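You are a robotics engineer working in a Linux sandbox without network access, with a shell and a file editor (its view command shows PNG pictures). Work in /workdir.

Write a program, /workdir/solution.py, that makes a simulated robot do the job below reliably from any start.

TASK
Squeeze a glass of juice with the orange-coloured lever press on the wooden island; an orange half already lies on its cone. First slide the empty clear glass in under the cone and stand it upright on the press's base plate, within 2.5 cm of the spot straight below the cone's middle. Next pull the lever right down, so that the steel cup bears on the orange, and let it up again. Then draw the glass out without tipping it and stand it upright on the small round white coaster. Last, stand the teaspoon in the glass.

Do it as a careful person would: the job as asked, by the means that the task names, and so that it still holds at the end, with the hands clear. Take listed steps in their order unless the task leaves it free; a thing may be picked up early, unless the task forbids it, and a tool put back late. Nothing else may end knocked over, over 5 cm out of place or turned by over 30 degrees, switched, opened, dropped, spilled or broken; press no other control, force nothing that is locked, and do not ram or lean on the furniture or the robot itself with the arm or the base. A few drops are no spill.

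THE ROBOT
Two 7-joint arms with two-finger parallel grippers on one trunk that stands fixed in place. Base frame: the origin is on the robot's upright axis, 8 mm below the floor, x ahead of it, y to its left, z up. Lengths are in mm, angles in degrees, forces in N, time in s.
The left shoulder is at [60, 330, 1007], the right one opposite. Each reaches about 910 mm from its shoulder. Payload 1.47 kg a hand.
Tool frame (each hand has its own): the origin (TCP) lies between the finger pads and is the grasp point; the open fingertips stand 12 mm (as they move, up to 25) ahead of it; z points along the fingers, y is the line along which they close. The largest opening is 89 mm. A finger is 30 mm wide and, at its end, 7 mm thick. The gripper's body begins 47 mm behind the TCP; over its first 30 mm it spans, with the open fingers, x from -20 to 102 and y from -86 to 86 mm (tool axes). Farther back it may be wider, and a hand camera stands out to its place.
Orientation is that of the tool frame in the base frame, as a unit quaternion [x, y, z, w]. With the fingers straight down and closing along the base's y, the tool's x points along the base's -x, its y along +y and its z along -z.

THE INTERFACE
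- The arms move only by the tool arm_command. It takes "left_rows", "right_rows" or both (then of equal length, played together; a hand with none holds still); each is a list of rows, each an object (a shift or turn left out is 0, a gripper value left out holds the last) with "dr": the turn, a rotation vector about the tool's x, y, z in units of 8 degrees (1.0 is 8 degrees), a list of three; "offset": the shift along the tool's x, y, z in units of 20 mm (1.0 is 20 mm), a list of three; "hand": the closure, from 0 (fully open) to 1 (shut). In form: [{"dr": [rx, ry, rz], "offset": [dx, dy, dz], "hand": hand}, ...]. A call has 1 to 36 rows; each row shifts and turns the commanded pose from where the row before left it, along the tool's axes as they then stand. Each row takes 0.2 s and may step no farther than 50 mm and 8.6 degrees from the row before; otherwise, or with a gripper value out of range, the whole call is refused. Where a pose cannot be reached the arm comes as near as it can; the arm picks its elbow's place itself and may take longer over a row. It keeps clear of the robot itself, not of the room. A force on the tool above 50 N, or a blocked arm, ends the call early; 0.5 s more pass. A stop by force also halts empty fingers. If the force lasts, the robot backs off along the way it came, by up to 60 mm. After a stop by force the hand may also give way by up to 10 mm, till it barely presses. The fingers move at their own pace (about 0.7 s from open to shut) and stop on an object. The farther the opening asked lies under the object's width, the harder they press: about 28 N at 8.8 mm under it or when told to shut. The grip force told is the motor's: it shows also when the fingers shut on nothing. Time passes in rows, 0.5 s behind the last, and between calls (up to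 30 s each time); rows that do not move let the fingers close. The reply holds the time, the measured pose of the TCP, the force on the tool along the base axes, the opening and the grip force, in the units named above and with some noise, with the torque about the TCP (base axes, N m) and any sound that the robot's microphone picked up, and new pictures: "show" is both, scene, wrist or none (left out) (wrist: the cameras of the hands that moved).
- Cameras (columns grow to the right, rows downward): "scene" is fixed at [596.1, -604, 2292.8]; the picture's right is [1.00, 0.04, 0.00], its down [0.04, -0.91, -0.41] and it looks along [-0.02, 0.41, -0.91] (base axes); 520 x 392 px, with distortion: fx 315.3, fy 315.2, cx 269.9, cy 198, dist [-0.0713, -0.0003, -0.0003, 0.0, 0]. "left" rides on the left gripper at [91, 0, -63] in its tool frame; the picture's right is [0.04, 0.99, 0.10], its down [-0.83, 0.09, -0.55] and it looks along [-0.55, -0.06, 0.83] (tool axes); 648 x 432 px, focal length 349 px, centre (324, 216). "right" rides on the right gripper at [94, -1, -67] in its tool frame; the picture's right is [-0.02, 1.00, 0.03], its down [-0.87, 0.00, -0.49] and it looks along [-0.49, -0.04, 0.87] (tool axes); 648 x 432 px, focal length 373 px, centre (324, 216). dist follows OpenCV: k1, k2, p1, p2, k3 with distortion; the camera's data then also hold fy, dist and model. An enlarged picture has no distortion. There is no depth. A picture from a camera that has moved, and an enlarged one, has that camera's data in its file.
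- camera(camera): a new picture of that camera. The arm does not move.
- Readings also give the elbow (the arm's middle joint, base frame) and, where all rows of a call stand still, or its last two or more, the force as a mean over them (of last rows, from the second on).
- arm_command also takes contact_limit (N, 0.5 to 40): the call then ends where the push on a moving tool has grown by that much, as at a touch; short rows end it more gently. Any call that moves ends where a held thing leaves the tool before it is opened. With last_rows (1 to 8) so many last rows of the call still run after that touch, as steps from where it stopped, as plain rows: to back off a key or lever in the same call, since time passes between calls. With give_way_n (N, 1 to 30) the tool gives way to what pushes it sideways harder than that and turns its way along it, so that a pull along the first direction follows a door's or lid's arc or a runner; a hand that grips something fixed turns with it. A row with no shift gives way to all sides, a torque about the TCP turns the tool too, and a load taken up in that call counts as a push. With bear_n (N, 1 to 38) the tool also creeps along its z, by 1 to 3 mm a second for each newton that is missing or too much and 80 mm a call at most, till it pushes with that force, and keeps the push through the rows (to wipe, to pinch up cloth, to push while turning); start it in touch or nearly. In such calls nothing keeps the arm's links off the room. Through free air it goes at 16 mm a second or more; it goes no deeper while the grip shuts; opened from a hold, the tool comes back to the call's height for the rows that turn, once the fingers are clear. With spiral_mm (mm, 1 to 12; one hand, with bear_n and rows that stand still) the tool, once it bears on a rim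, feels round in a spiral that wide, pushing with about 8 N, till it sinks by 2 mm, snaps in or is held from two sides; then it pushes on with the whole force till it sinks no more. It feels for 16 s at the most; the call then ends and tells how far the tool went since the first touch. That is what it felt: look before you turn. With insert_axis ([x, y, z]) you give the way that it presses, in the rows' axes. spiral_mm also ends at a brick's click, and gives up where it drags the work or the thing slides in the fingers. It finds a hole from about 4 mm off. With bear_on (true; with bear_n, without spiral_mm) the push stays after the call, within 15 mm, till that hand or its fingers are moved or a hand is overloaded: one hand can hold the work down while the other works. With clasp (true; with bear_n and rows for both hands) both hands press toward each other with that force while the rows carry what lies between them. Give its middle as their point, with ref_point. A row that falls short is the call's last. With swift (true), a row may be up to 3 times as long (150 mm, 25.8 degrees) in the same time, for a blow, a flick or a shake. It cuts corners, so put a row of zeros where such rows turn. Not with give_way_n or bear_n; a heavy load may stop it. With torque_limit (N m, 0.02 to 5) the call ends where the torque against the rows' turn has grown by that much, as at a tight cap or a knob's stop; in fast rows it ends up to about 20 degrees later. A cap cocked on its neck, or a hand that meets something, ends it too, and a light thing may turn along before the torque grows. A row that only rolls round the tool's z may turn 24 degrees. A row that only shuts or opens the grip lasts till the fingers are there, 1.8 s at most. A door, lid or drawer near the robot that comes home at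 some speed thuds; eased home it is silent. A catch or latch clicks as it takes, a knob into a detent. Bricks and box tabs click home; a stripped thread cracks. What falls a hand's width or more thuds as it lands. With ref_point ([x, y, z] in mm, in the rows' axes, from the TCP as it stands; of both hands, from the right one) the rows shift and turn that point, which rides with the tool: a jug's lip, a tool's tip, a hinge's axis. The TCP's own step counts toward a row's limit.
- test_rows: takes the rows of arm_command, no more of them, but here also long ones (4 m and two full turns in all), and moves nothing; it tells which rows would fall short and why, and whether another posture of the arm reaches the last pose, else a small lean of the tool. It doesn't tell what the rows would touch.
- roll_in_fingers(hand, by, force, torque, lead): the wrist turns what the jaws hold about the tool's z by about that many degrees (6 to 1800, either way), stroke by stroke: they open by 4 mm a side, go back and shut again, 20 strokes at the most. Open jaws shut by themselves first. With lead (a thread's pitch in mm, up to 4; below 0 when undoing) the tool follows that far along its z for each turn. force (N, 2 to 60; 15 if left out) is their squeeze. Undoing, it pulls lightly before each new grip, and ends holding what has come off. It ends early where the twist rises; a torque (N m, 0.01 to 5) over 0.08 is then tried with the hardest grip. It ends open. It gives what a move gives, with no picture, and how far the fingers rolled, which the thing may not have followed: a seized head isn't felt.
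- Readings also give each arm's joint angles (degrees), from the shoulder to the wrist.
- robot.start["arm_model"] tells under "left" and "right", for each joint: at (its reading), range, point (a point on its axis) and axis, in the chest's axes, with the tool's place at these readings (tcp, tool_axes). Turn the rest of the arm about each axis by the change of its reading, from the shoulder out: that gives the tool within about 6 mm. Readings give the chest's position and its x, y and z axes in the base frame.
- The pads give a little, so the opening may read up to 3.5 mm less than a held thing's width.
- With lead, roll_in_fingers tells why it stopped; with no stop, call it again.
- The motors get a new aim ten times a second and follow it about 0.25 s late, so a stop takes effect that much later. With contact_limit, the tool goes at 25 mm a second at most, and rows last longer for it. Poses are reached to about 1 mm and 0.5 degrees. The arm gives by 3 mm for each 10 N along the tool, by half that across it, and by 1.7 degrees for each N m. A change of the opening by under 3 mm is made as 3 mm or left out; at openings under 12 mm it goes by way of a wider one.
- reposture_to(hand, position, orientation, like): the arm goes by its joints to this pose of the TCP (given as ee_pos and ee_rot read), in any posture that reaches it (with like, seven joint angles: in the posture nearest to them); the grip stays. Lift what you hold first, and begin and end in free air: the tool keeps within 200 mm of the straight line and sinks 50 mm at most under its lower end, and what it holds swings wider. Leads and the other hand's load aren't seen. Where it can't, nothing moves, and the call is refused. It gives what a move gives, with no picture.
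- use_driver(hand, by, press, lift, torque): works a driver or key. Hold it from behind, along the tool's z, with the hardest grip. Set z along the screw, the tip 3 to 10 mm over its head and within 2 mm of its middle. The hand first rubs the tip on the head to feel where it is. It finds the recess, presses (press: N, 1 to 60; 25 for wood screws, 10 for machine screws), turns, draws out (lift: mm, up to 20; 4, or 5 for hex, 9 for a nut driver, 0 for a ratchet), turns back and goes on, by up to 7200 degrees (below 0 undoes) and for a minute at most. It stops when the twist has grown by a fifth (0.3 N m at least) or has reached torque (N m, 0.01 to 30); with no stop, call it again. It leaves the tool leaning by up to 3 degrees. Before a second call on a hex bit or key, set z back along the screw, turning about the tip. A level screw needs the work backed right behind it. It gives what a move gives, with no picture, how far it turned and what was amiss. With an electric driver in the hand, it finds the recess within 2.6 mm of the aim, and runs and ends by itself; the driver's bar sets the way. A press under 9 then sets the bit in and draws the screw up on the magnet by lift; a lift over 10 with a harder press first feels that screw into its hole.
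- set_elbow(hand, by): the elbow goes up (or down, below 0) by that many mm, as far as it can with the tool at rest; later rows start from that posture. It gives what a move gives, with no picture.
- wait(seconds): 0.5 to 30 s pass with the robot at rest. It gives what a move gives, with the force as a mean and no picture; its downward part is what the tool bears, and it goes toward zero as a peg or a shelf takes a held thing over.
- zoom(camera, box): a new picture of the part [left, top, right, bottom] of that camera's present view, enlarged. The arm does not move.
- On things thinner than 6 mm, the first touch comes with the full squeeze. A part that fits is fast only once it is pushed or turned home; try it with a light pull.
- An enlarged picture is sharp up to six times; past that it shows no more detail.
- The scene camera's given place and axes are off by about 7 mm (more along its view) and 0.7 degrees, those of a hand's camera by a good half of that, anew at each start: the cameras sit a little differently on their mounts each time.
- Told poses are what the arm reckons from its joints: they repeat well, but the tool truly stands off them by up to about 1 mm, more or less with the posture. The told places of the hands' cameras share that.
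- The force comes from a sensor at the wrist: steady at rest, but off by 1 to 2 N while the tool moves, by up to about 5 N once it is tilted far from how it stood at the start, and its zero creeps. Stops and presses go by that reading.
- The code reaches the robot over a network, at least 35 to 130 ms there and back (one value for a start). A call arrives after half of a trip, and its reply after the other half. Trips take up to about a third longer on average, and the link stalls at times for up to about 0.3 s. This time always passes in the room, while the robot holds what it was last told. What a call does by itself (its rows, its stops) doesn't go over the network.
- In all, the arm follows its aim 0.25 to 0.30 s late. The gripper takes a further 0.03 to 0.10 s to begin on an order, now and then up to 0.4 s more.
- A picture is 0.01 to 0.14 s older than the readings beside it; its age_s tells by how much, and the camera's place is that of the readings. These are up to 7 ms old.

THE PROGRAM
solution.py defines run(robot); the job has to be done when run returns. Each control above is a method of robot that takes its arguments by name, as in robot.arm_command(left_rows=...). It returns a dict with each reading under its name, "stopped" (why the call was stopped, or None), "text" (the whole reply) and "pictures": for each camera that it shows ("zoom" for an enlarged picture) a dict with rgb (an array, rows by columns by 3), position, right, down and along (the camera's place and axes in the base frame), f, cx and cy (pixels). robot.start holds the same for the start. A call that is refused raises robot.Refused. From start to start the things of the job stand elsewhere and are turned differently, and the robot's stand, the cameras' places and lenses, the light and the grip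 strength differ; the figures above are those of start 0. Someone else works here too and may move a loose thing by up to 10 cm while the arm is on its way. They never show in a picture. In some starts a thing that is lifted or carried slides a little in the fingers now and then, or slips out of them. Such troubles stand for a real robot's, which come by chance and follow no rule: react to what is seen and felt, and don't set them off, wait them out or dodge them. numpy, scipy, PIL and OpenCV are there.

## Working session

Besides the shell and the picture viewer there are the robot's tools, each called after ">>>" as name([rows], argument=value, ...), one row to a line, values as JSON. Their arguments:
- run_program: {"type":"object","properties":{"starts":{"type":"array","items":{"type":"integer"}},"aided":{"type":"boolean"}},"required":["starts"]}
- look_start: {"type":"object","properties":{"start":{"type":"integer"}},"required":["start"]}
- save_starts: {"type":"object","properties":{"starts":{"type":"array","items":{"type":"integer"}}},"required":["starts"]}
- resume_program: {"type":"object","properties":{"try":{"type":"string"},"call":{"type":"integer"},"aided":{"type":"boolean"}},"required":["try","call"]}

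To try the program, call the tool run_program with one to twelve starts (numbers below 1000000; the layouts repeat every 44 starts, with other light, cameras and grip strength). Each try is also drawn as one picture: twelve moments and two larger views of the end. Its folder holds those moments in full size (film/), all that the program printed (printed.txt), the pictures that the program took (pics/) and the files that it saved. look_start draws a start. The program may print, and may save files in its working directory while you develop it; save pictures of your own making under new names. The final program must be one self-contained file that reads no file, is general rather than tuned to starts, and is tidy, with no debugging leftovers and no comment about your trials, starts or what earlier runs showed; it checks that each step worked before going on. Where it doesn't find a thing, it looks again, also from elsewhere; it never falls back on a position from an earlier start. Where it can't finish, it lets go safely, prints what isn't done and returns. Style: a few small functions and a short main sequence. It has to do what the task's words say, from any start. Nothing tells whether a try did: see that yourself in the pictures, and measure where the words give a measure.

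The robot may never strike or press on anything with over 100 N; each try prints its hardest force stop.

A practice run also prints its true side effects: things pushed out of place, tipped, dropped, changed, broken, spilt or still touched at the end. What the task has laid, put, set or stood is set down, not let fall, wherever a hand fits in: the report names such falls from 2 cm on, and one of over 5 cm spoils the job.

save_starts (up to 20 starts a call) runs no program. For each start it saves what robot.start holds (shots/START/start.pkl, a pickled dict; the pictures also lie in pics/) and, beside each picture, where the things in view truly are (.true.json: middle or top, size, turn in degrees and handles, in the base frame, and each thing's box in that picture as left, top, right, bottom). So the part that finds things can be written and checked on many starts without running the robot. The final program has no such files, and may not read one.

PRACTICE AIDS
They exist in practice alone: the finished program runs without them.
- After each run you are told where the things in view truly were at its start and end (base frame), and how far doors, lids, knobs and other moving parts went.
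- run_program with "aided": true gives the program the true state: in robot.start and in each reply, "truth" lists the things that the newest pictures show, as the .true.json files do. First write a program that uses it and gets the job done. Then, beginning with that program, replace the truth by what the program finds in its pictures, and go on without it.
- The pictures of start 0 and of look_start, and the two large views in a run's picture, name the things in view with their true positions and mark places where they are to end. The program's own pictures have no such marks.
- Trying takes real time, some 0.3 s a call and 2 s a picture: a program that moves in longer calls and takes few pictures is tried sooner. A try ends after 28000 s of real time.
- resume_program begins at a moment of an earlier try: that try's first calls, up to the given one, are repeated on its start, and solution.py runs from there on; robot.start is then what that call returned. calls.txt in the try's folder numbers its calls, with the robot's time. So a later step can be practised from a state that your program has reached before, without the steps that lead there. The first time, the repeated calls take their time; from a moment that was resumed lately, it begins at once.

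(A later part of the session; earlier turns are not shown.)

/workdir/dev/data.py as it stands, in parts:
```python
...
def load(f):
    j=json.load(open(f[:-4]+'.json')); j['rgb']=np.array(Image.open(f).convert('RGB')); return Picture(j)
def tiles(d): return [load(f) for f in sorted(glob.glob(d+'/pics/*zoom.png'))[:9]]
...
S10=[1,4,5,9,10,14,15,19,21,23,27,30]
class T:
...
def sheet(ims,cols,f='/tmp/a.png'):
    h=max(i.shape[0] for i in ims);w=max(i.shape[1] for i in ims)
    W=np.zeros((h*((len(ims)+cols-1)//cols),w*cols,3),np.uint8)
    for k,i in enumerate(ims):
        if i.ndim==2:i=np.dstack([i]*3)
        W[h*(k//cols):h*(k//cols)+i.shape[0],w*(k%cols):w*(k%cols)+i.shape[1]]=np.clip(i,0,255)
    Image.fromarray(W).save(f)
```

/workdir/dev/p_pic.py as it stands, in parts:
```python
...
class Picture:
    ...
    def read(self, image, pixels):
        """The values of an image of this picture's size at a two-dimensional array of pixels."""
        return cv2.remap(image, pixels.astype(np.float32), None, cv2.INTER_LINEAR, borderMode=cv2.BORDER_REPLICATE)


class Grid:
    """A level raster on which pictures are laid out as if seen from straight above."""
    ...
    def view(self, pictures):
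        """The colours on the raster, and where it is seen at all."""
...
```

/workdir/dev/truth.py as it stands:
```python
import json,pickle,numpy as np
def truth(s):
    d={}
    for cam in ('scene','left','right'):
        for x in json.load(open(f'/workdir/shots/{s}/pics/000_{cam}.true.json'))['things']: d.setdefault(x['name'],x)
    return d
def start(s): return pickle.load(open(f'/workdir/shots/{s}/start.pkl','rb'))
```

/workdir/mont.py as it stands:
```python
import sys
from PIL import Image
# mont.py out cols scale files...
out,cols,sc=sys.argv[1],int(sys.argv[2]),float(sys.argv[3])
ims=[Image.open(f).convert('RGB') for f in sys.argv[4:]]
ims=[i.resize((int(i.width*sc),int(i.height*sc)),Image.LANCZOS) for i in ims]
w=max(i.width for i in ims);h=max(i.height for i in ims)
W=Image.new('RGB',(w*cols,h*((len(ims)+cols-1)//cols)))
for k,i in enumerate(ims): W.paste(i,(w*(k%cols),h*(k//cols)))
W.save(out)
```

```bash
cd /workdir && python3 mont.py /tmp/a.png 4 0.9 $(for n in 0 1 2 3 4 5 6 7 8 9 10 11 12 13 14 15; do echo shots/$n/pics/000_scene.png; done); cat shots/3/pics/000_scene.json; echo; python3 -c "
import pickle;d=pickle.load(open('shots/3/start.pkl','rb'));print({k:(v if k!='rgb' else v.shape) for k,v in d['pictures']['scene'].items()});print({k:(v if k!='rgb' else v.shape) for k,v in d['pictures']['left'].items()})"; cat shots/3/pics/000_scene.true.json | head -c 5000
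```

```text
{"position": [207.7, -240.9, 2286.6], "right": [0.4976, -0.8674, 0.0], "down": [-0.8015, -0.4599, -0.3822], "along": [0.3315, 0.1902, -0.9241], "f": 394.6, "cx": 272.9, "cy": 190.0, "fy": 395.0, "dist": [-0.0551, 0.0087, -0.0014, 0.0, 0], "model": "radial", "age_s": 0.032}
{'position': array([ 207.7, -240.9, 2286.6]), 'right': array([ 0.4976, -0.8674,  0.    ]), 'down': array([-0.8015, -0.4599, -0.3822]), 'along': array([ 0.3315,  0.1902, -0.9241]), 'f': 394.6, 'cx': 272.9, 'cy': 190.0, 'fy': 395.0, 'dist': array([-0.0551,  0.0087, -0.0014,  0.    ,  0.    ]), 'model': 'radial', 'age_s': 0.032, 'rgb': (392, 520, 3)}
{'position': array([ 235.9,  328.4, 1292.4]), 'right': array([-0.0294,  0.9995, -0.0074]), 'down': array([0.8686, 0.0292, 0.4947]), 'along': array([ 0.4947,  0.0081, -0.869 ]), 'f': 359.2, 'cx': 324.0, 'cy': 216.0, 'age_s': 0.049, 'rgb': (432, 648, 3)}
{"time_s": 0.0, "things": [{"name": "juice glass", "centre": [572.0, -77.0, 944.0], "size": [68.0, 66.0, 90.0], "yaw": 67.0, "tilt": 0, "foot_top_z": [899.0, 989.0], "box": [273, 215, 293, 239]}, {"name": "citrus press cup stand", "top": [608.0, 94.0, 917.0], "size": [100.0, 100.0], "yaw": 146.0}, {"name": "citrus press lever", "centre": [683.0, 148.0, 1413.0], "handles": [[680.0, 143.0, 1454.0]], "moves": "turns", "axis": [0.83, -0.56, 0.0], "pivot": [670.0, 185.0, 1254.0], "now": -0.0, "shut_open": [0.0, 85.0], "box": [226, 81, 238, 129]}, {"name": "coaster", "centre": [506.0, -314.0, 902.0], "size": [101.0, 101.0, 6.0], "yaw": -109.0, "tilt": 0, "foot_top_z": [899.0, 905.0], "box": [318, 265, 347, 295]}, {"name": "teaspoon", "centre": [716.0, -413.0, 902.0], "size": [125.0, 23.0, 8.0], "yaw": -160.0, "tilt": 2, "foot_top_z": [896.0, 909.0], "box": [379, 225, 386, 258]}, {"name": "juice glass", "top":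 [572.0, -77.0, 908.0], "size": [40.0, 40.0], "yaw": 67.0}, {"name": "citrus press cup", "centre": [612.0, 99.0, 1192.0], "moves": "slides", "axis": [0.0, 0.0, -1.0], "now": 0.0, "shut_open": [0.0, 78.0], "box": [225, 140, 256, 186]}, {"name": "orange half", "centre": [608.0, 94.0, 1089.0], "size": [74.0, 74.0, 36.0], "yaw": 76.0, "tilt": 0, "foot_top_z": [1071.0, 1107.0], "box": [233, 179, 255, 194]}, {"name": "citrus press", "centre": [619.0, 110.0, 1087.0], "size": [170.0, 250.0, 375.0], "yaw": -34.0, "tilt": 0, "foot_top_z": [899.0, 1274.0], "box": [214, 120, 276, 232]}]}
```

View /tmp/a.png

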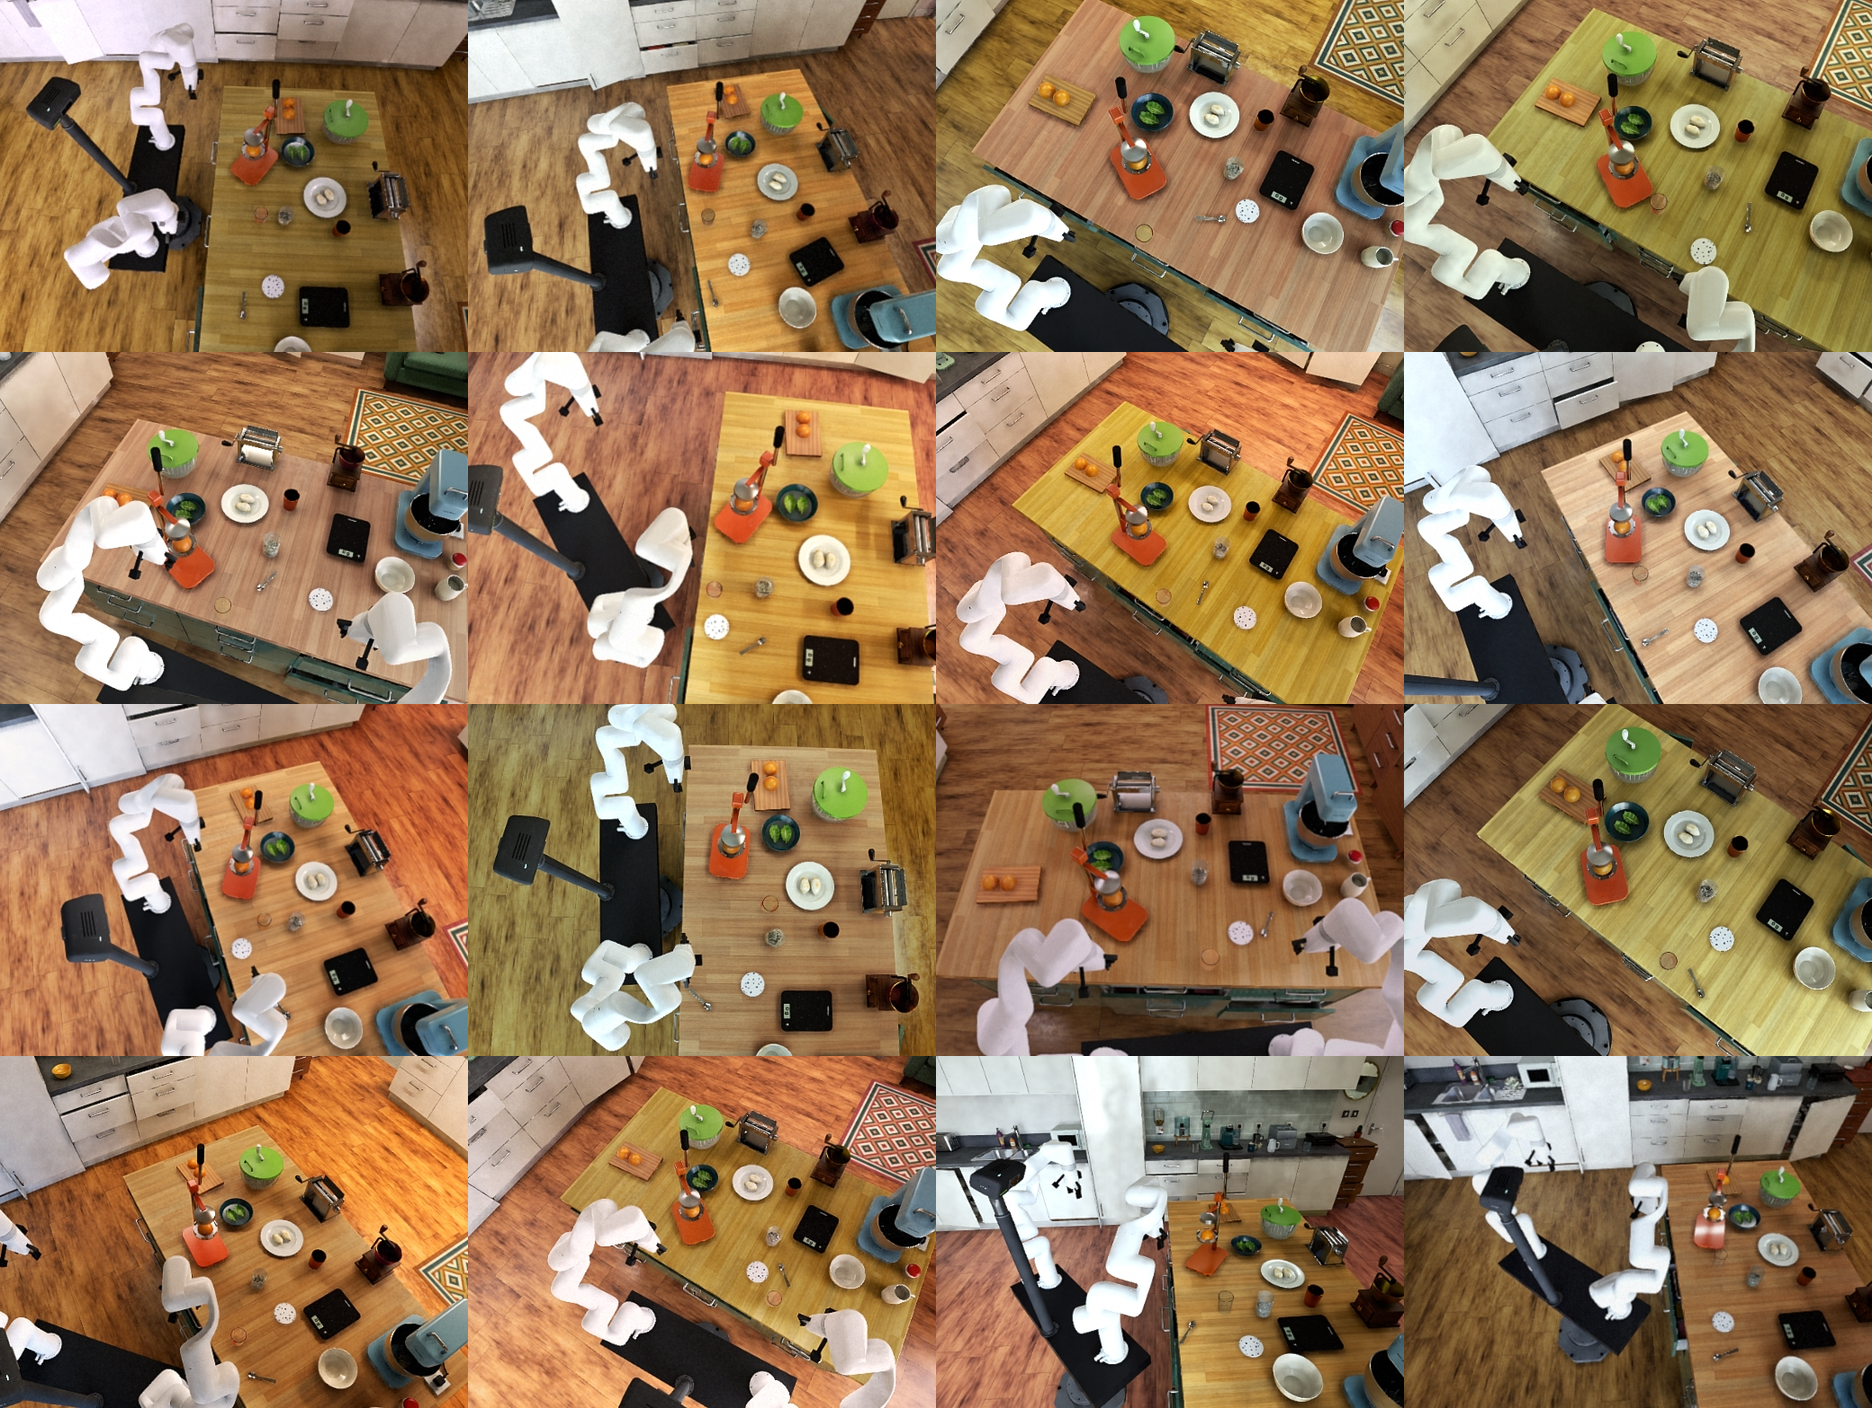

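```bash
cd /workdir && python3 mont.py /tmp/a.png 4 0.9 $(for n in $(seq 16 31); do echo shots/$n/pics/000_scene.png; done); python3 mont.py /tmp/b.png 6 0.5 $(ls runs/010_start*/pics/*_left.png runs/010_start*/pics/*_right.png | grep -v 000_ )
```

```text
(no output)
```

View /tmp/a.png

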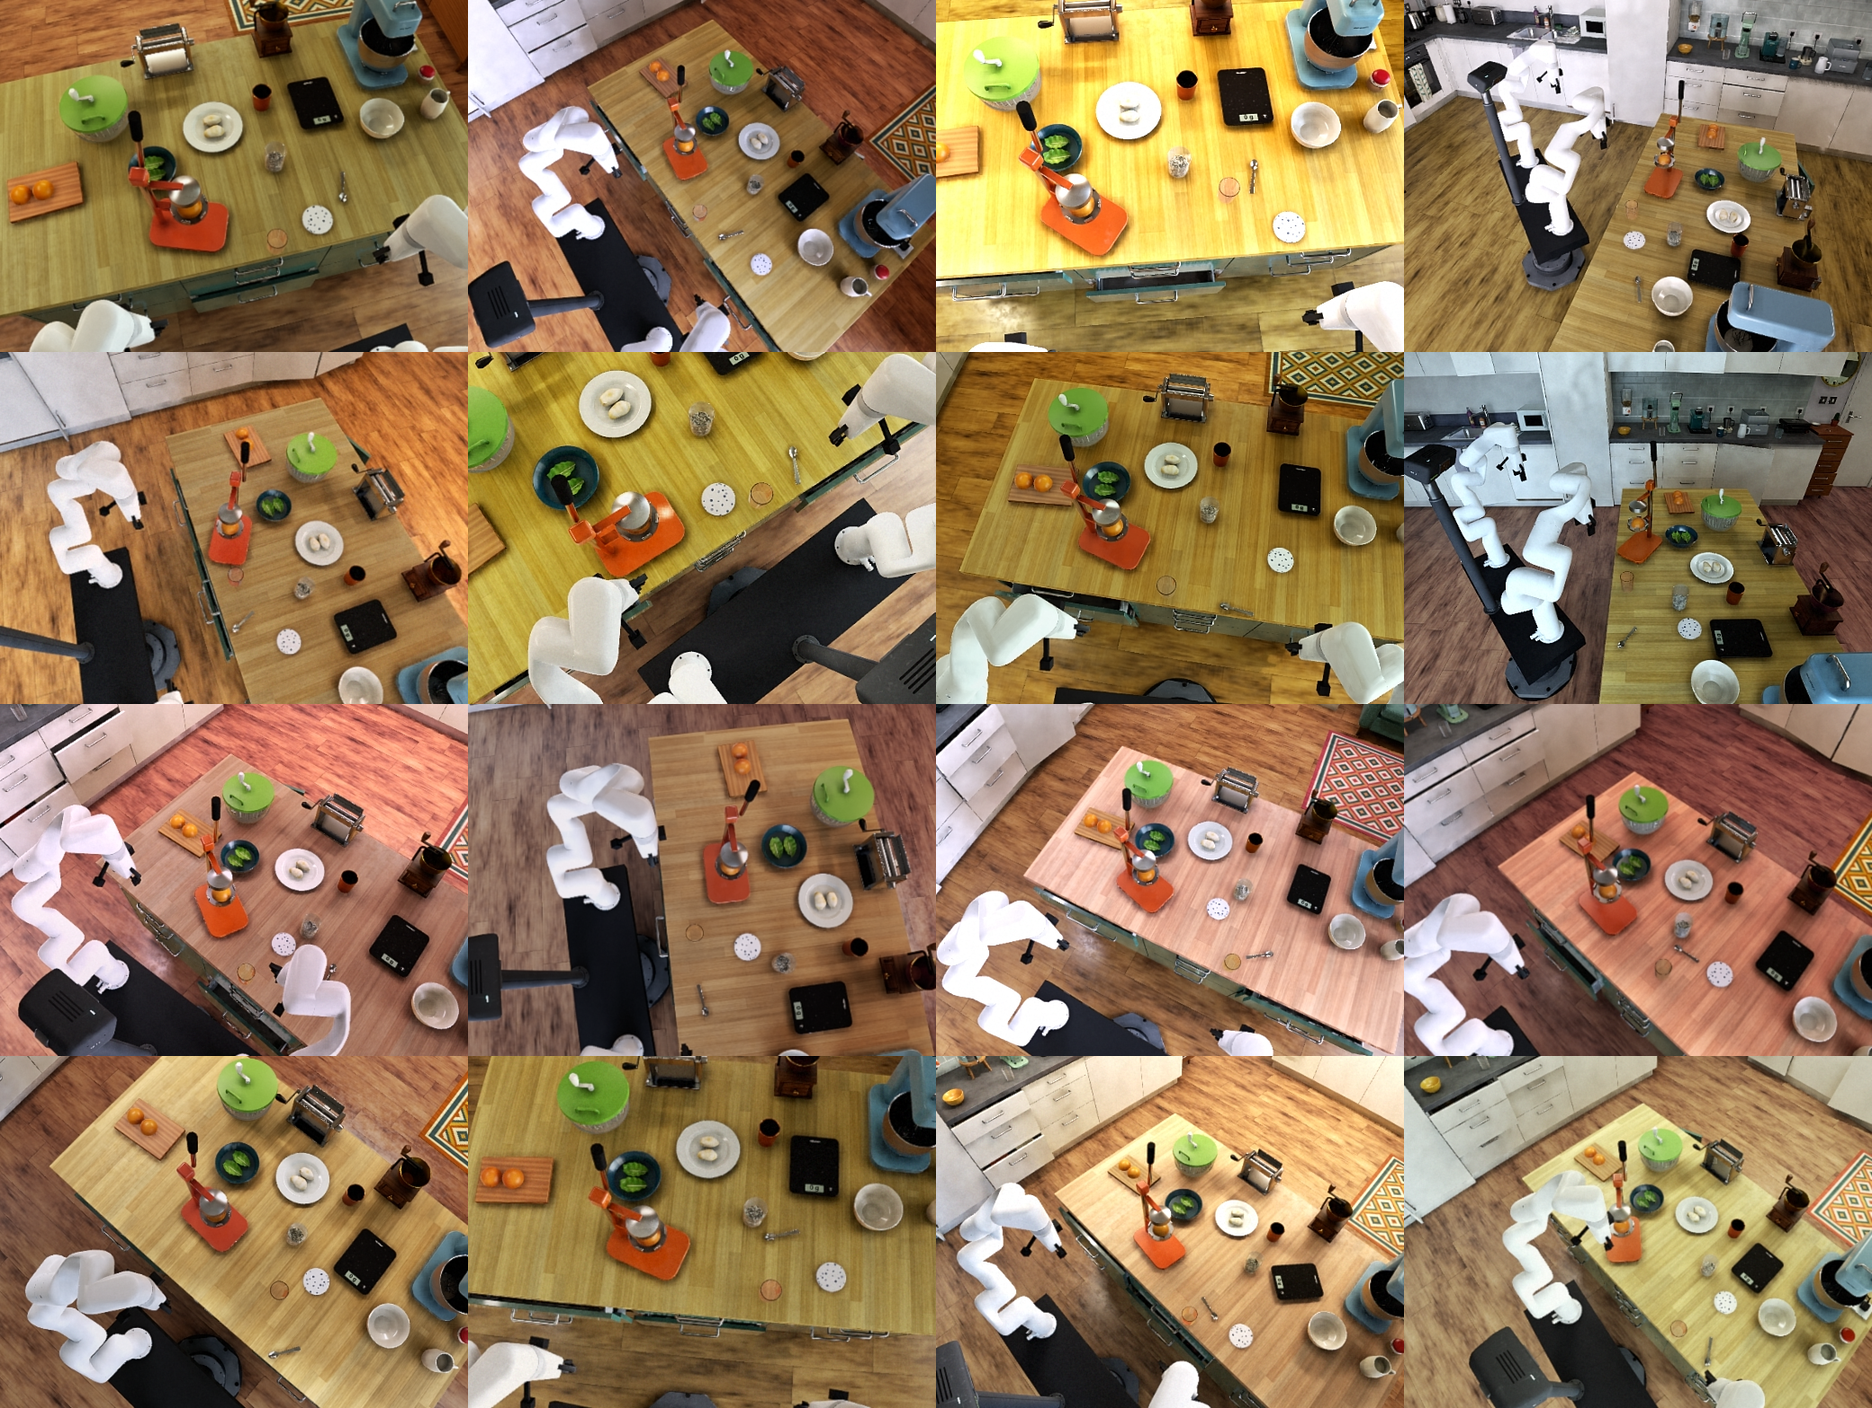

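View /tmp/b.png

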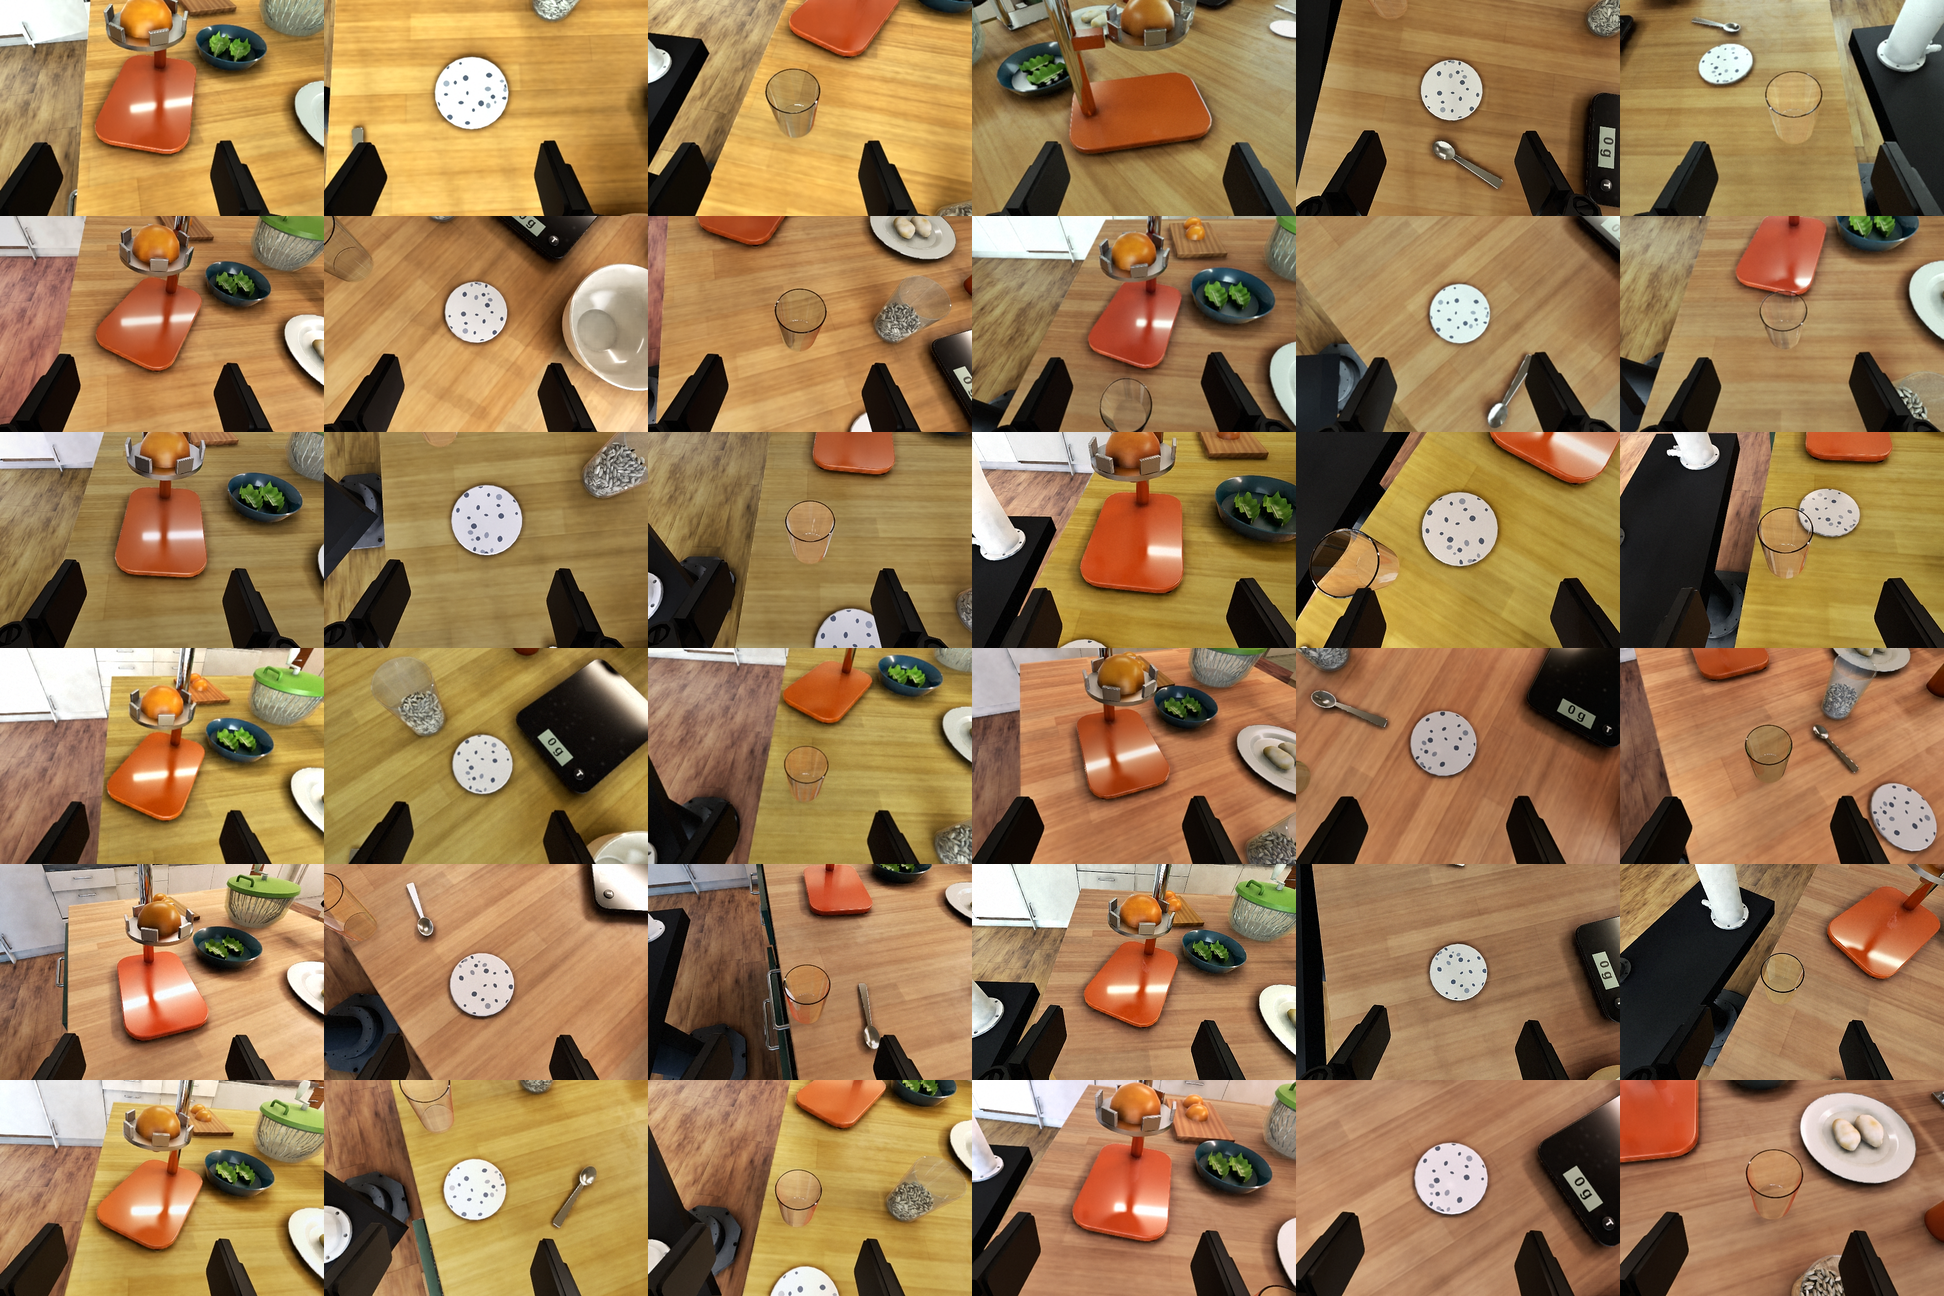

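```bash
cd /workdir
grep -n "F lever" runs/009_start0/printed.txt | cut -c1-120; python3 -c "
import pickle;d=pickle.load(open('shots/3/start.pkl','rb'));print(d['arm_model']['left']['range'],d['arm_model']['right']['range'])"
cat > /tmp/v.py <<'E'
exec(open('/workdir/dev/data.py').read())
ims=[[],[],[]]
for n in S10:
    t=T(n); P=tiles(f'/workdir/runs/010_start{n}')
    for k,(c,z) in enumerate([(t.glass,t.table+t.gsize[2]),(t.spoon_mid,t.table+4),(t.coaster,t.table+5)]):
        g=Grid(c[:2]-80,c[:2]+80,z,0.5); rgb,_=g.view(P); ims[k].append(rgb)
sheet(ims[0]+ims[1]+ims[2][:6],6)
E
python3 /tmp/v.py
```

```text
22:10 F lever [-1.7  2.2 -0.4] err [ 0.4  1.4 -1.3] M [-0.11, 0.08, -0.14] 27.6 None
23:20 F lever [-0.6  3.3 -1.3] err [ 0.5 -0.6 -1.4] M [-0.07, 0.37, -0.01] 27.6 None
24:30 F lever [ 2.6  4.  -3. ] err [ 0.5  0.8 -1.1] M [-0.05, 0.17, -0.13] 27.6 None
25:40 F lever [ 6.   3.5 -3.6] err [ 0.6  0.9 -1.2] M [-0.13, 0.21, 0.03] 27.6 None
27:50 F lever [ 6.7  3.5 -5.3] err [ 0.6  0.6 -1.1] M [-0.2, 0.22, 0.08] 27.6 None
28:60 F lever [ 7.   3.  -6.9] err [ 0.6  1.3 -1. ] M [0.05, 0.46, 0.29] 27.6 None
29:70 F lever [ 9.7  2.3 -8. ] err [ 0.5  1.2 -0.8] M [-0.24, 0.35, 0.27] 27.6 None
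30:74 F lever [11.5  3.2 -7.7] err [ 0.2  0.5 -1. ] M [-0.24, 0.26, 0.44] 27.6 None
31:78 F lever [13.6 10.7 -9. ] err [ 0.2  6.8 -1. ] M [-0.64, 0.54, 0.35] 27.6 None
33:81 F lever [17.3 20.5 -9.1] err [-0.3  7.6 -1.3] M [-0.78, 0.57, 0.47] 28.4 None
34:84 F lever [ 18.6  26.  -11.3] err [ 0.2  5.1 -0.7] M [-0.81, 0.55, 0.48] 28.0 None
35:87 F lever [ 20.1  34.4 -12.8] err [ 0.5  7.7 -0.9] M [-0.89, 0.57, 0.49] 28.0 None
37:80 F lever [ 17.   16.7 -11.4] err [ -0.3 -16.5  -0.8] M [0.33, -0.36, 0.04] 27.6 None
38:70 F lever [ 9.6  7.2 -9.5] err [-0.5 -8.8 -0.3] M [0.52, -0.21, -0.8] 28.0 None
39:50 F lever [ 5.9  5.5 -5.4] err [-0.7 -4.   0.2] M [0.37, -0.34, -0.67] 28.0 None
40:30 F lever [ 4.3  4.  -2. ] err [-0.8 -2.6  0. ] M [0.12, -0.26, -0.36] 27.6 None
41:10 F lever [ 2.9  3.1 -0.3] err [-0.7 -1.2 -0.3] M [0.02, -0.34, -0.32] 27.6 None
42:0 F lever [4.6 2.5 2. ] err [-0.9 -0.1 -0.1] M [0.07, -0.23, 0.07] 27.6 None
[[-175.0, 175.0], [-116.0, 118.0], [-175.0, 175.0], [-3.0, 181.0], [-175.0, 175.0], [-95.0, 178.0], [-175.0, 175.0]] [[-175.0, 175.0], [-116.0, 118.0], [-175.0, 175.0], [-3.0, 181.0], [-175.0, 175.0], [-95.0, 178.0], [-175.0, 175.0]]
```

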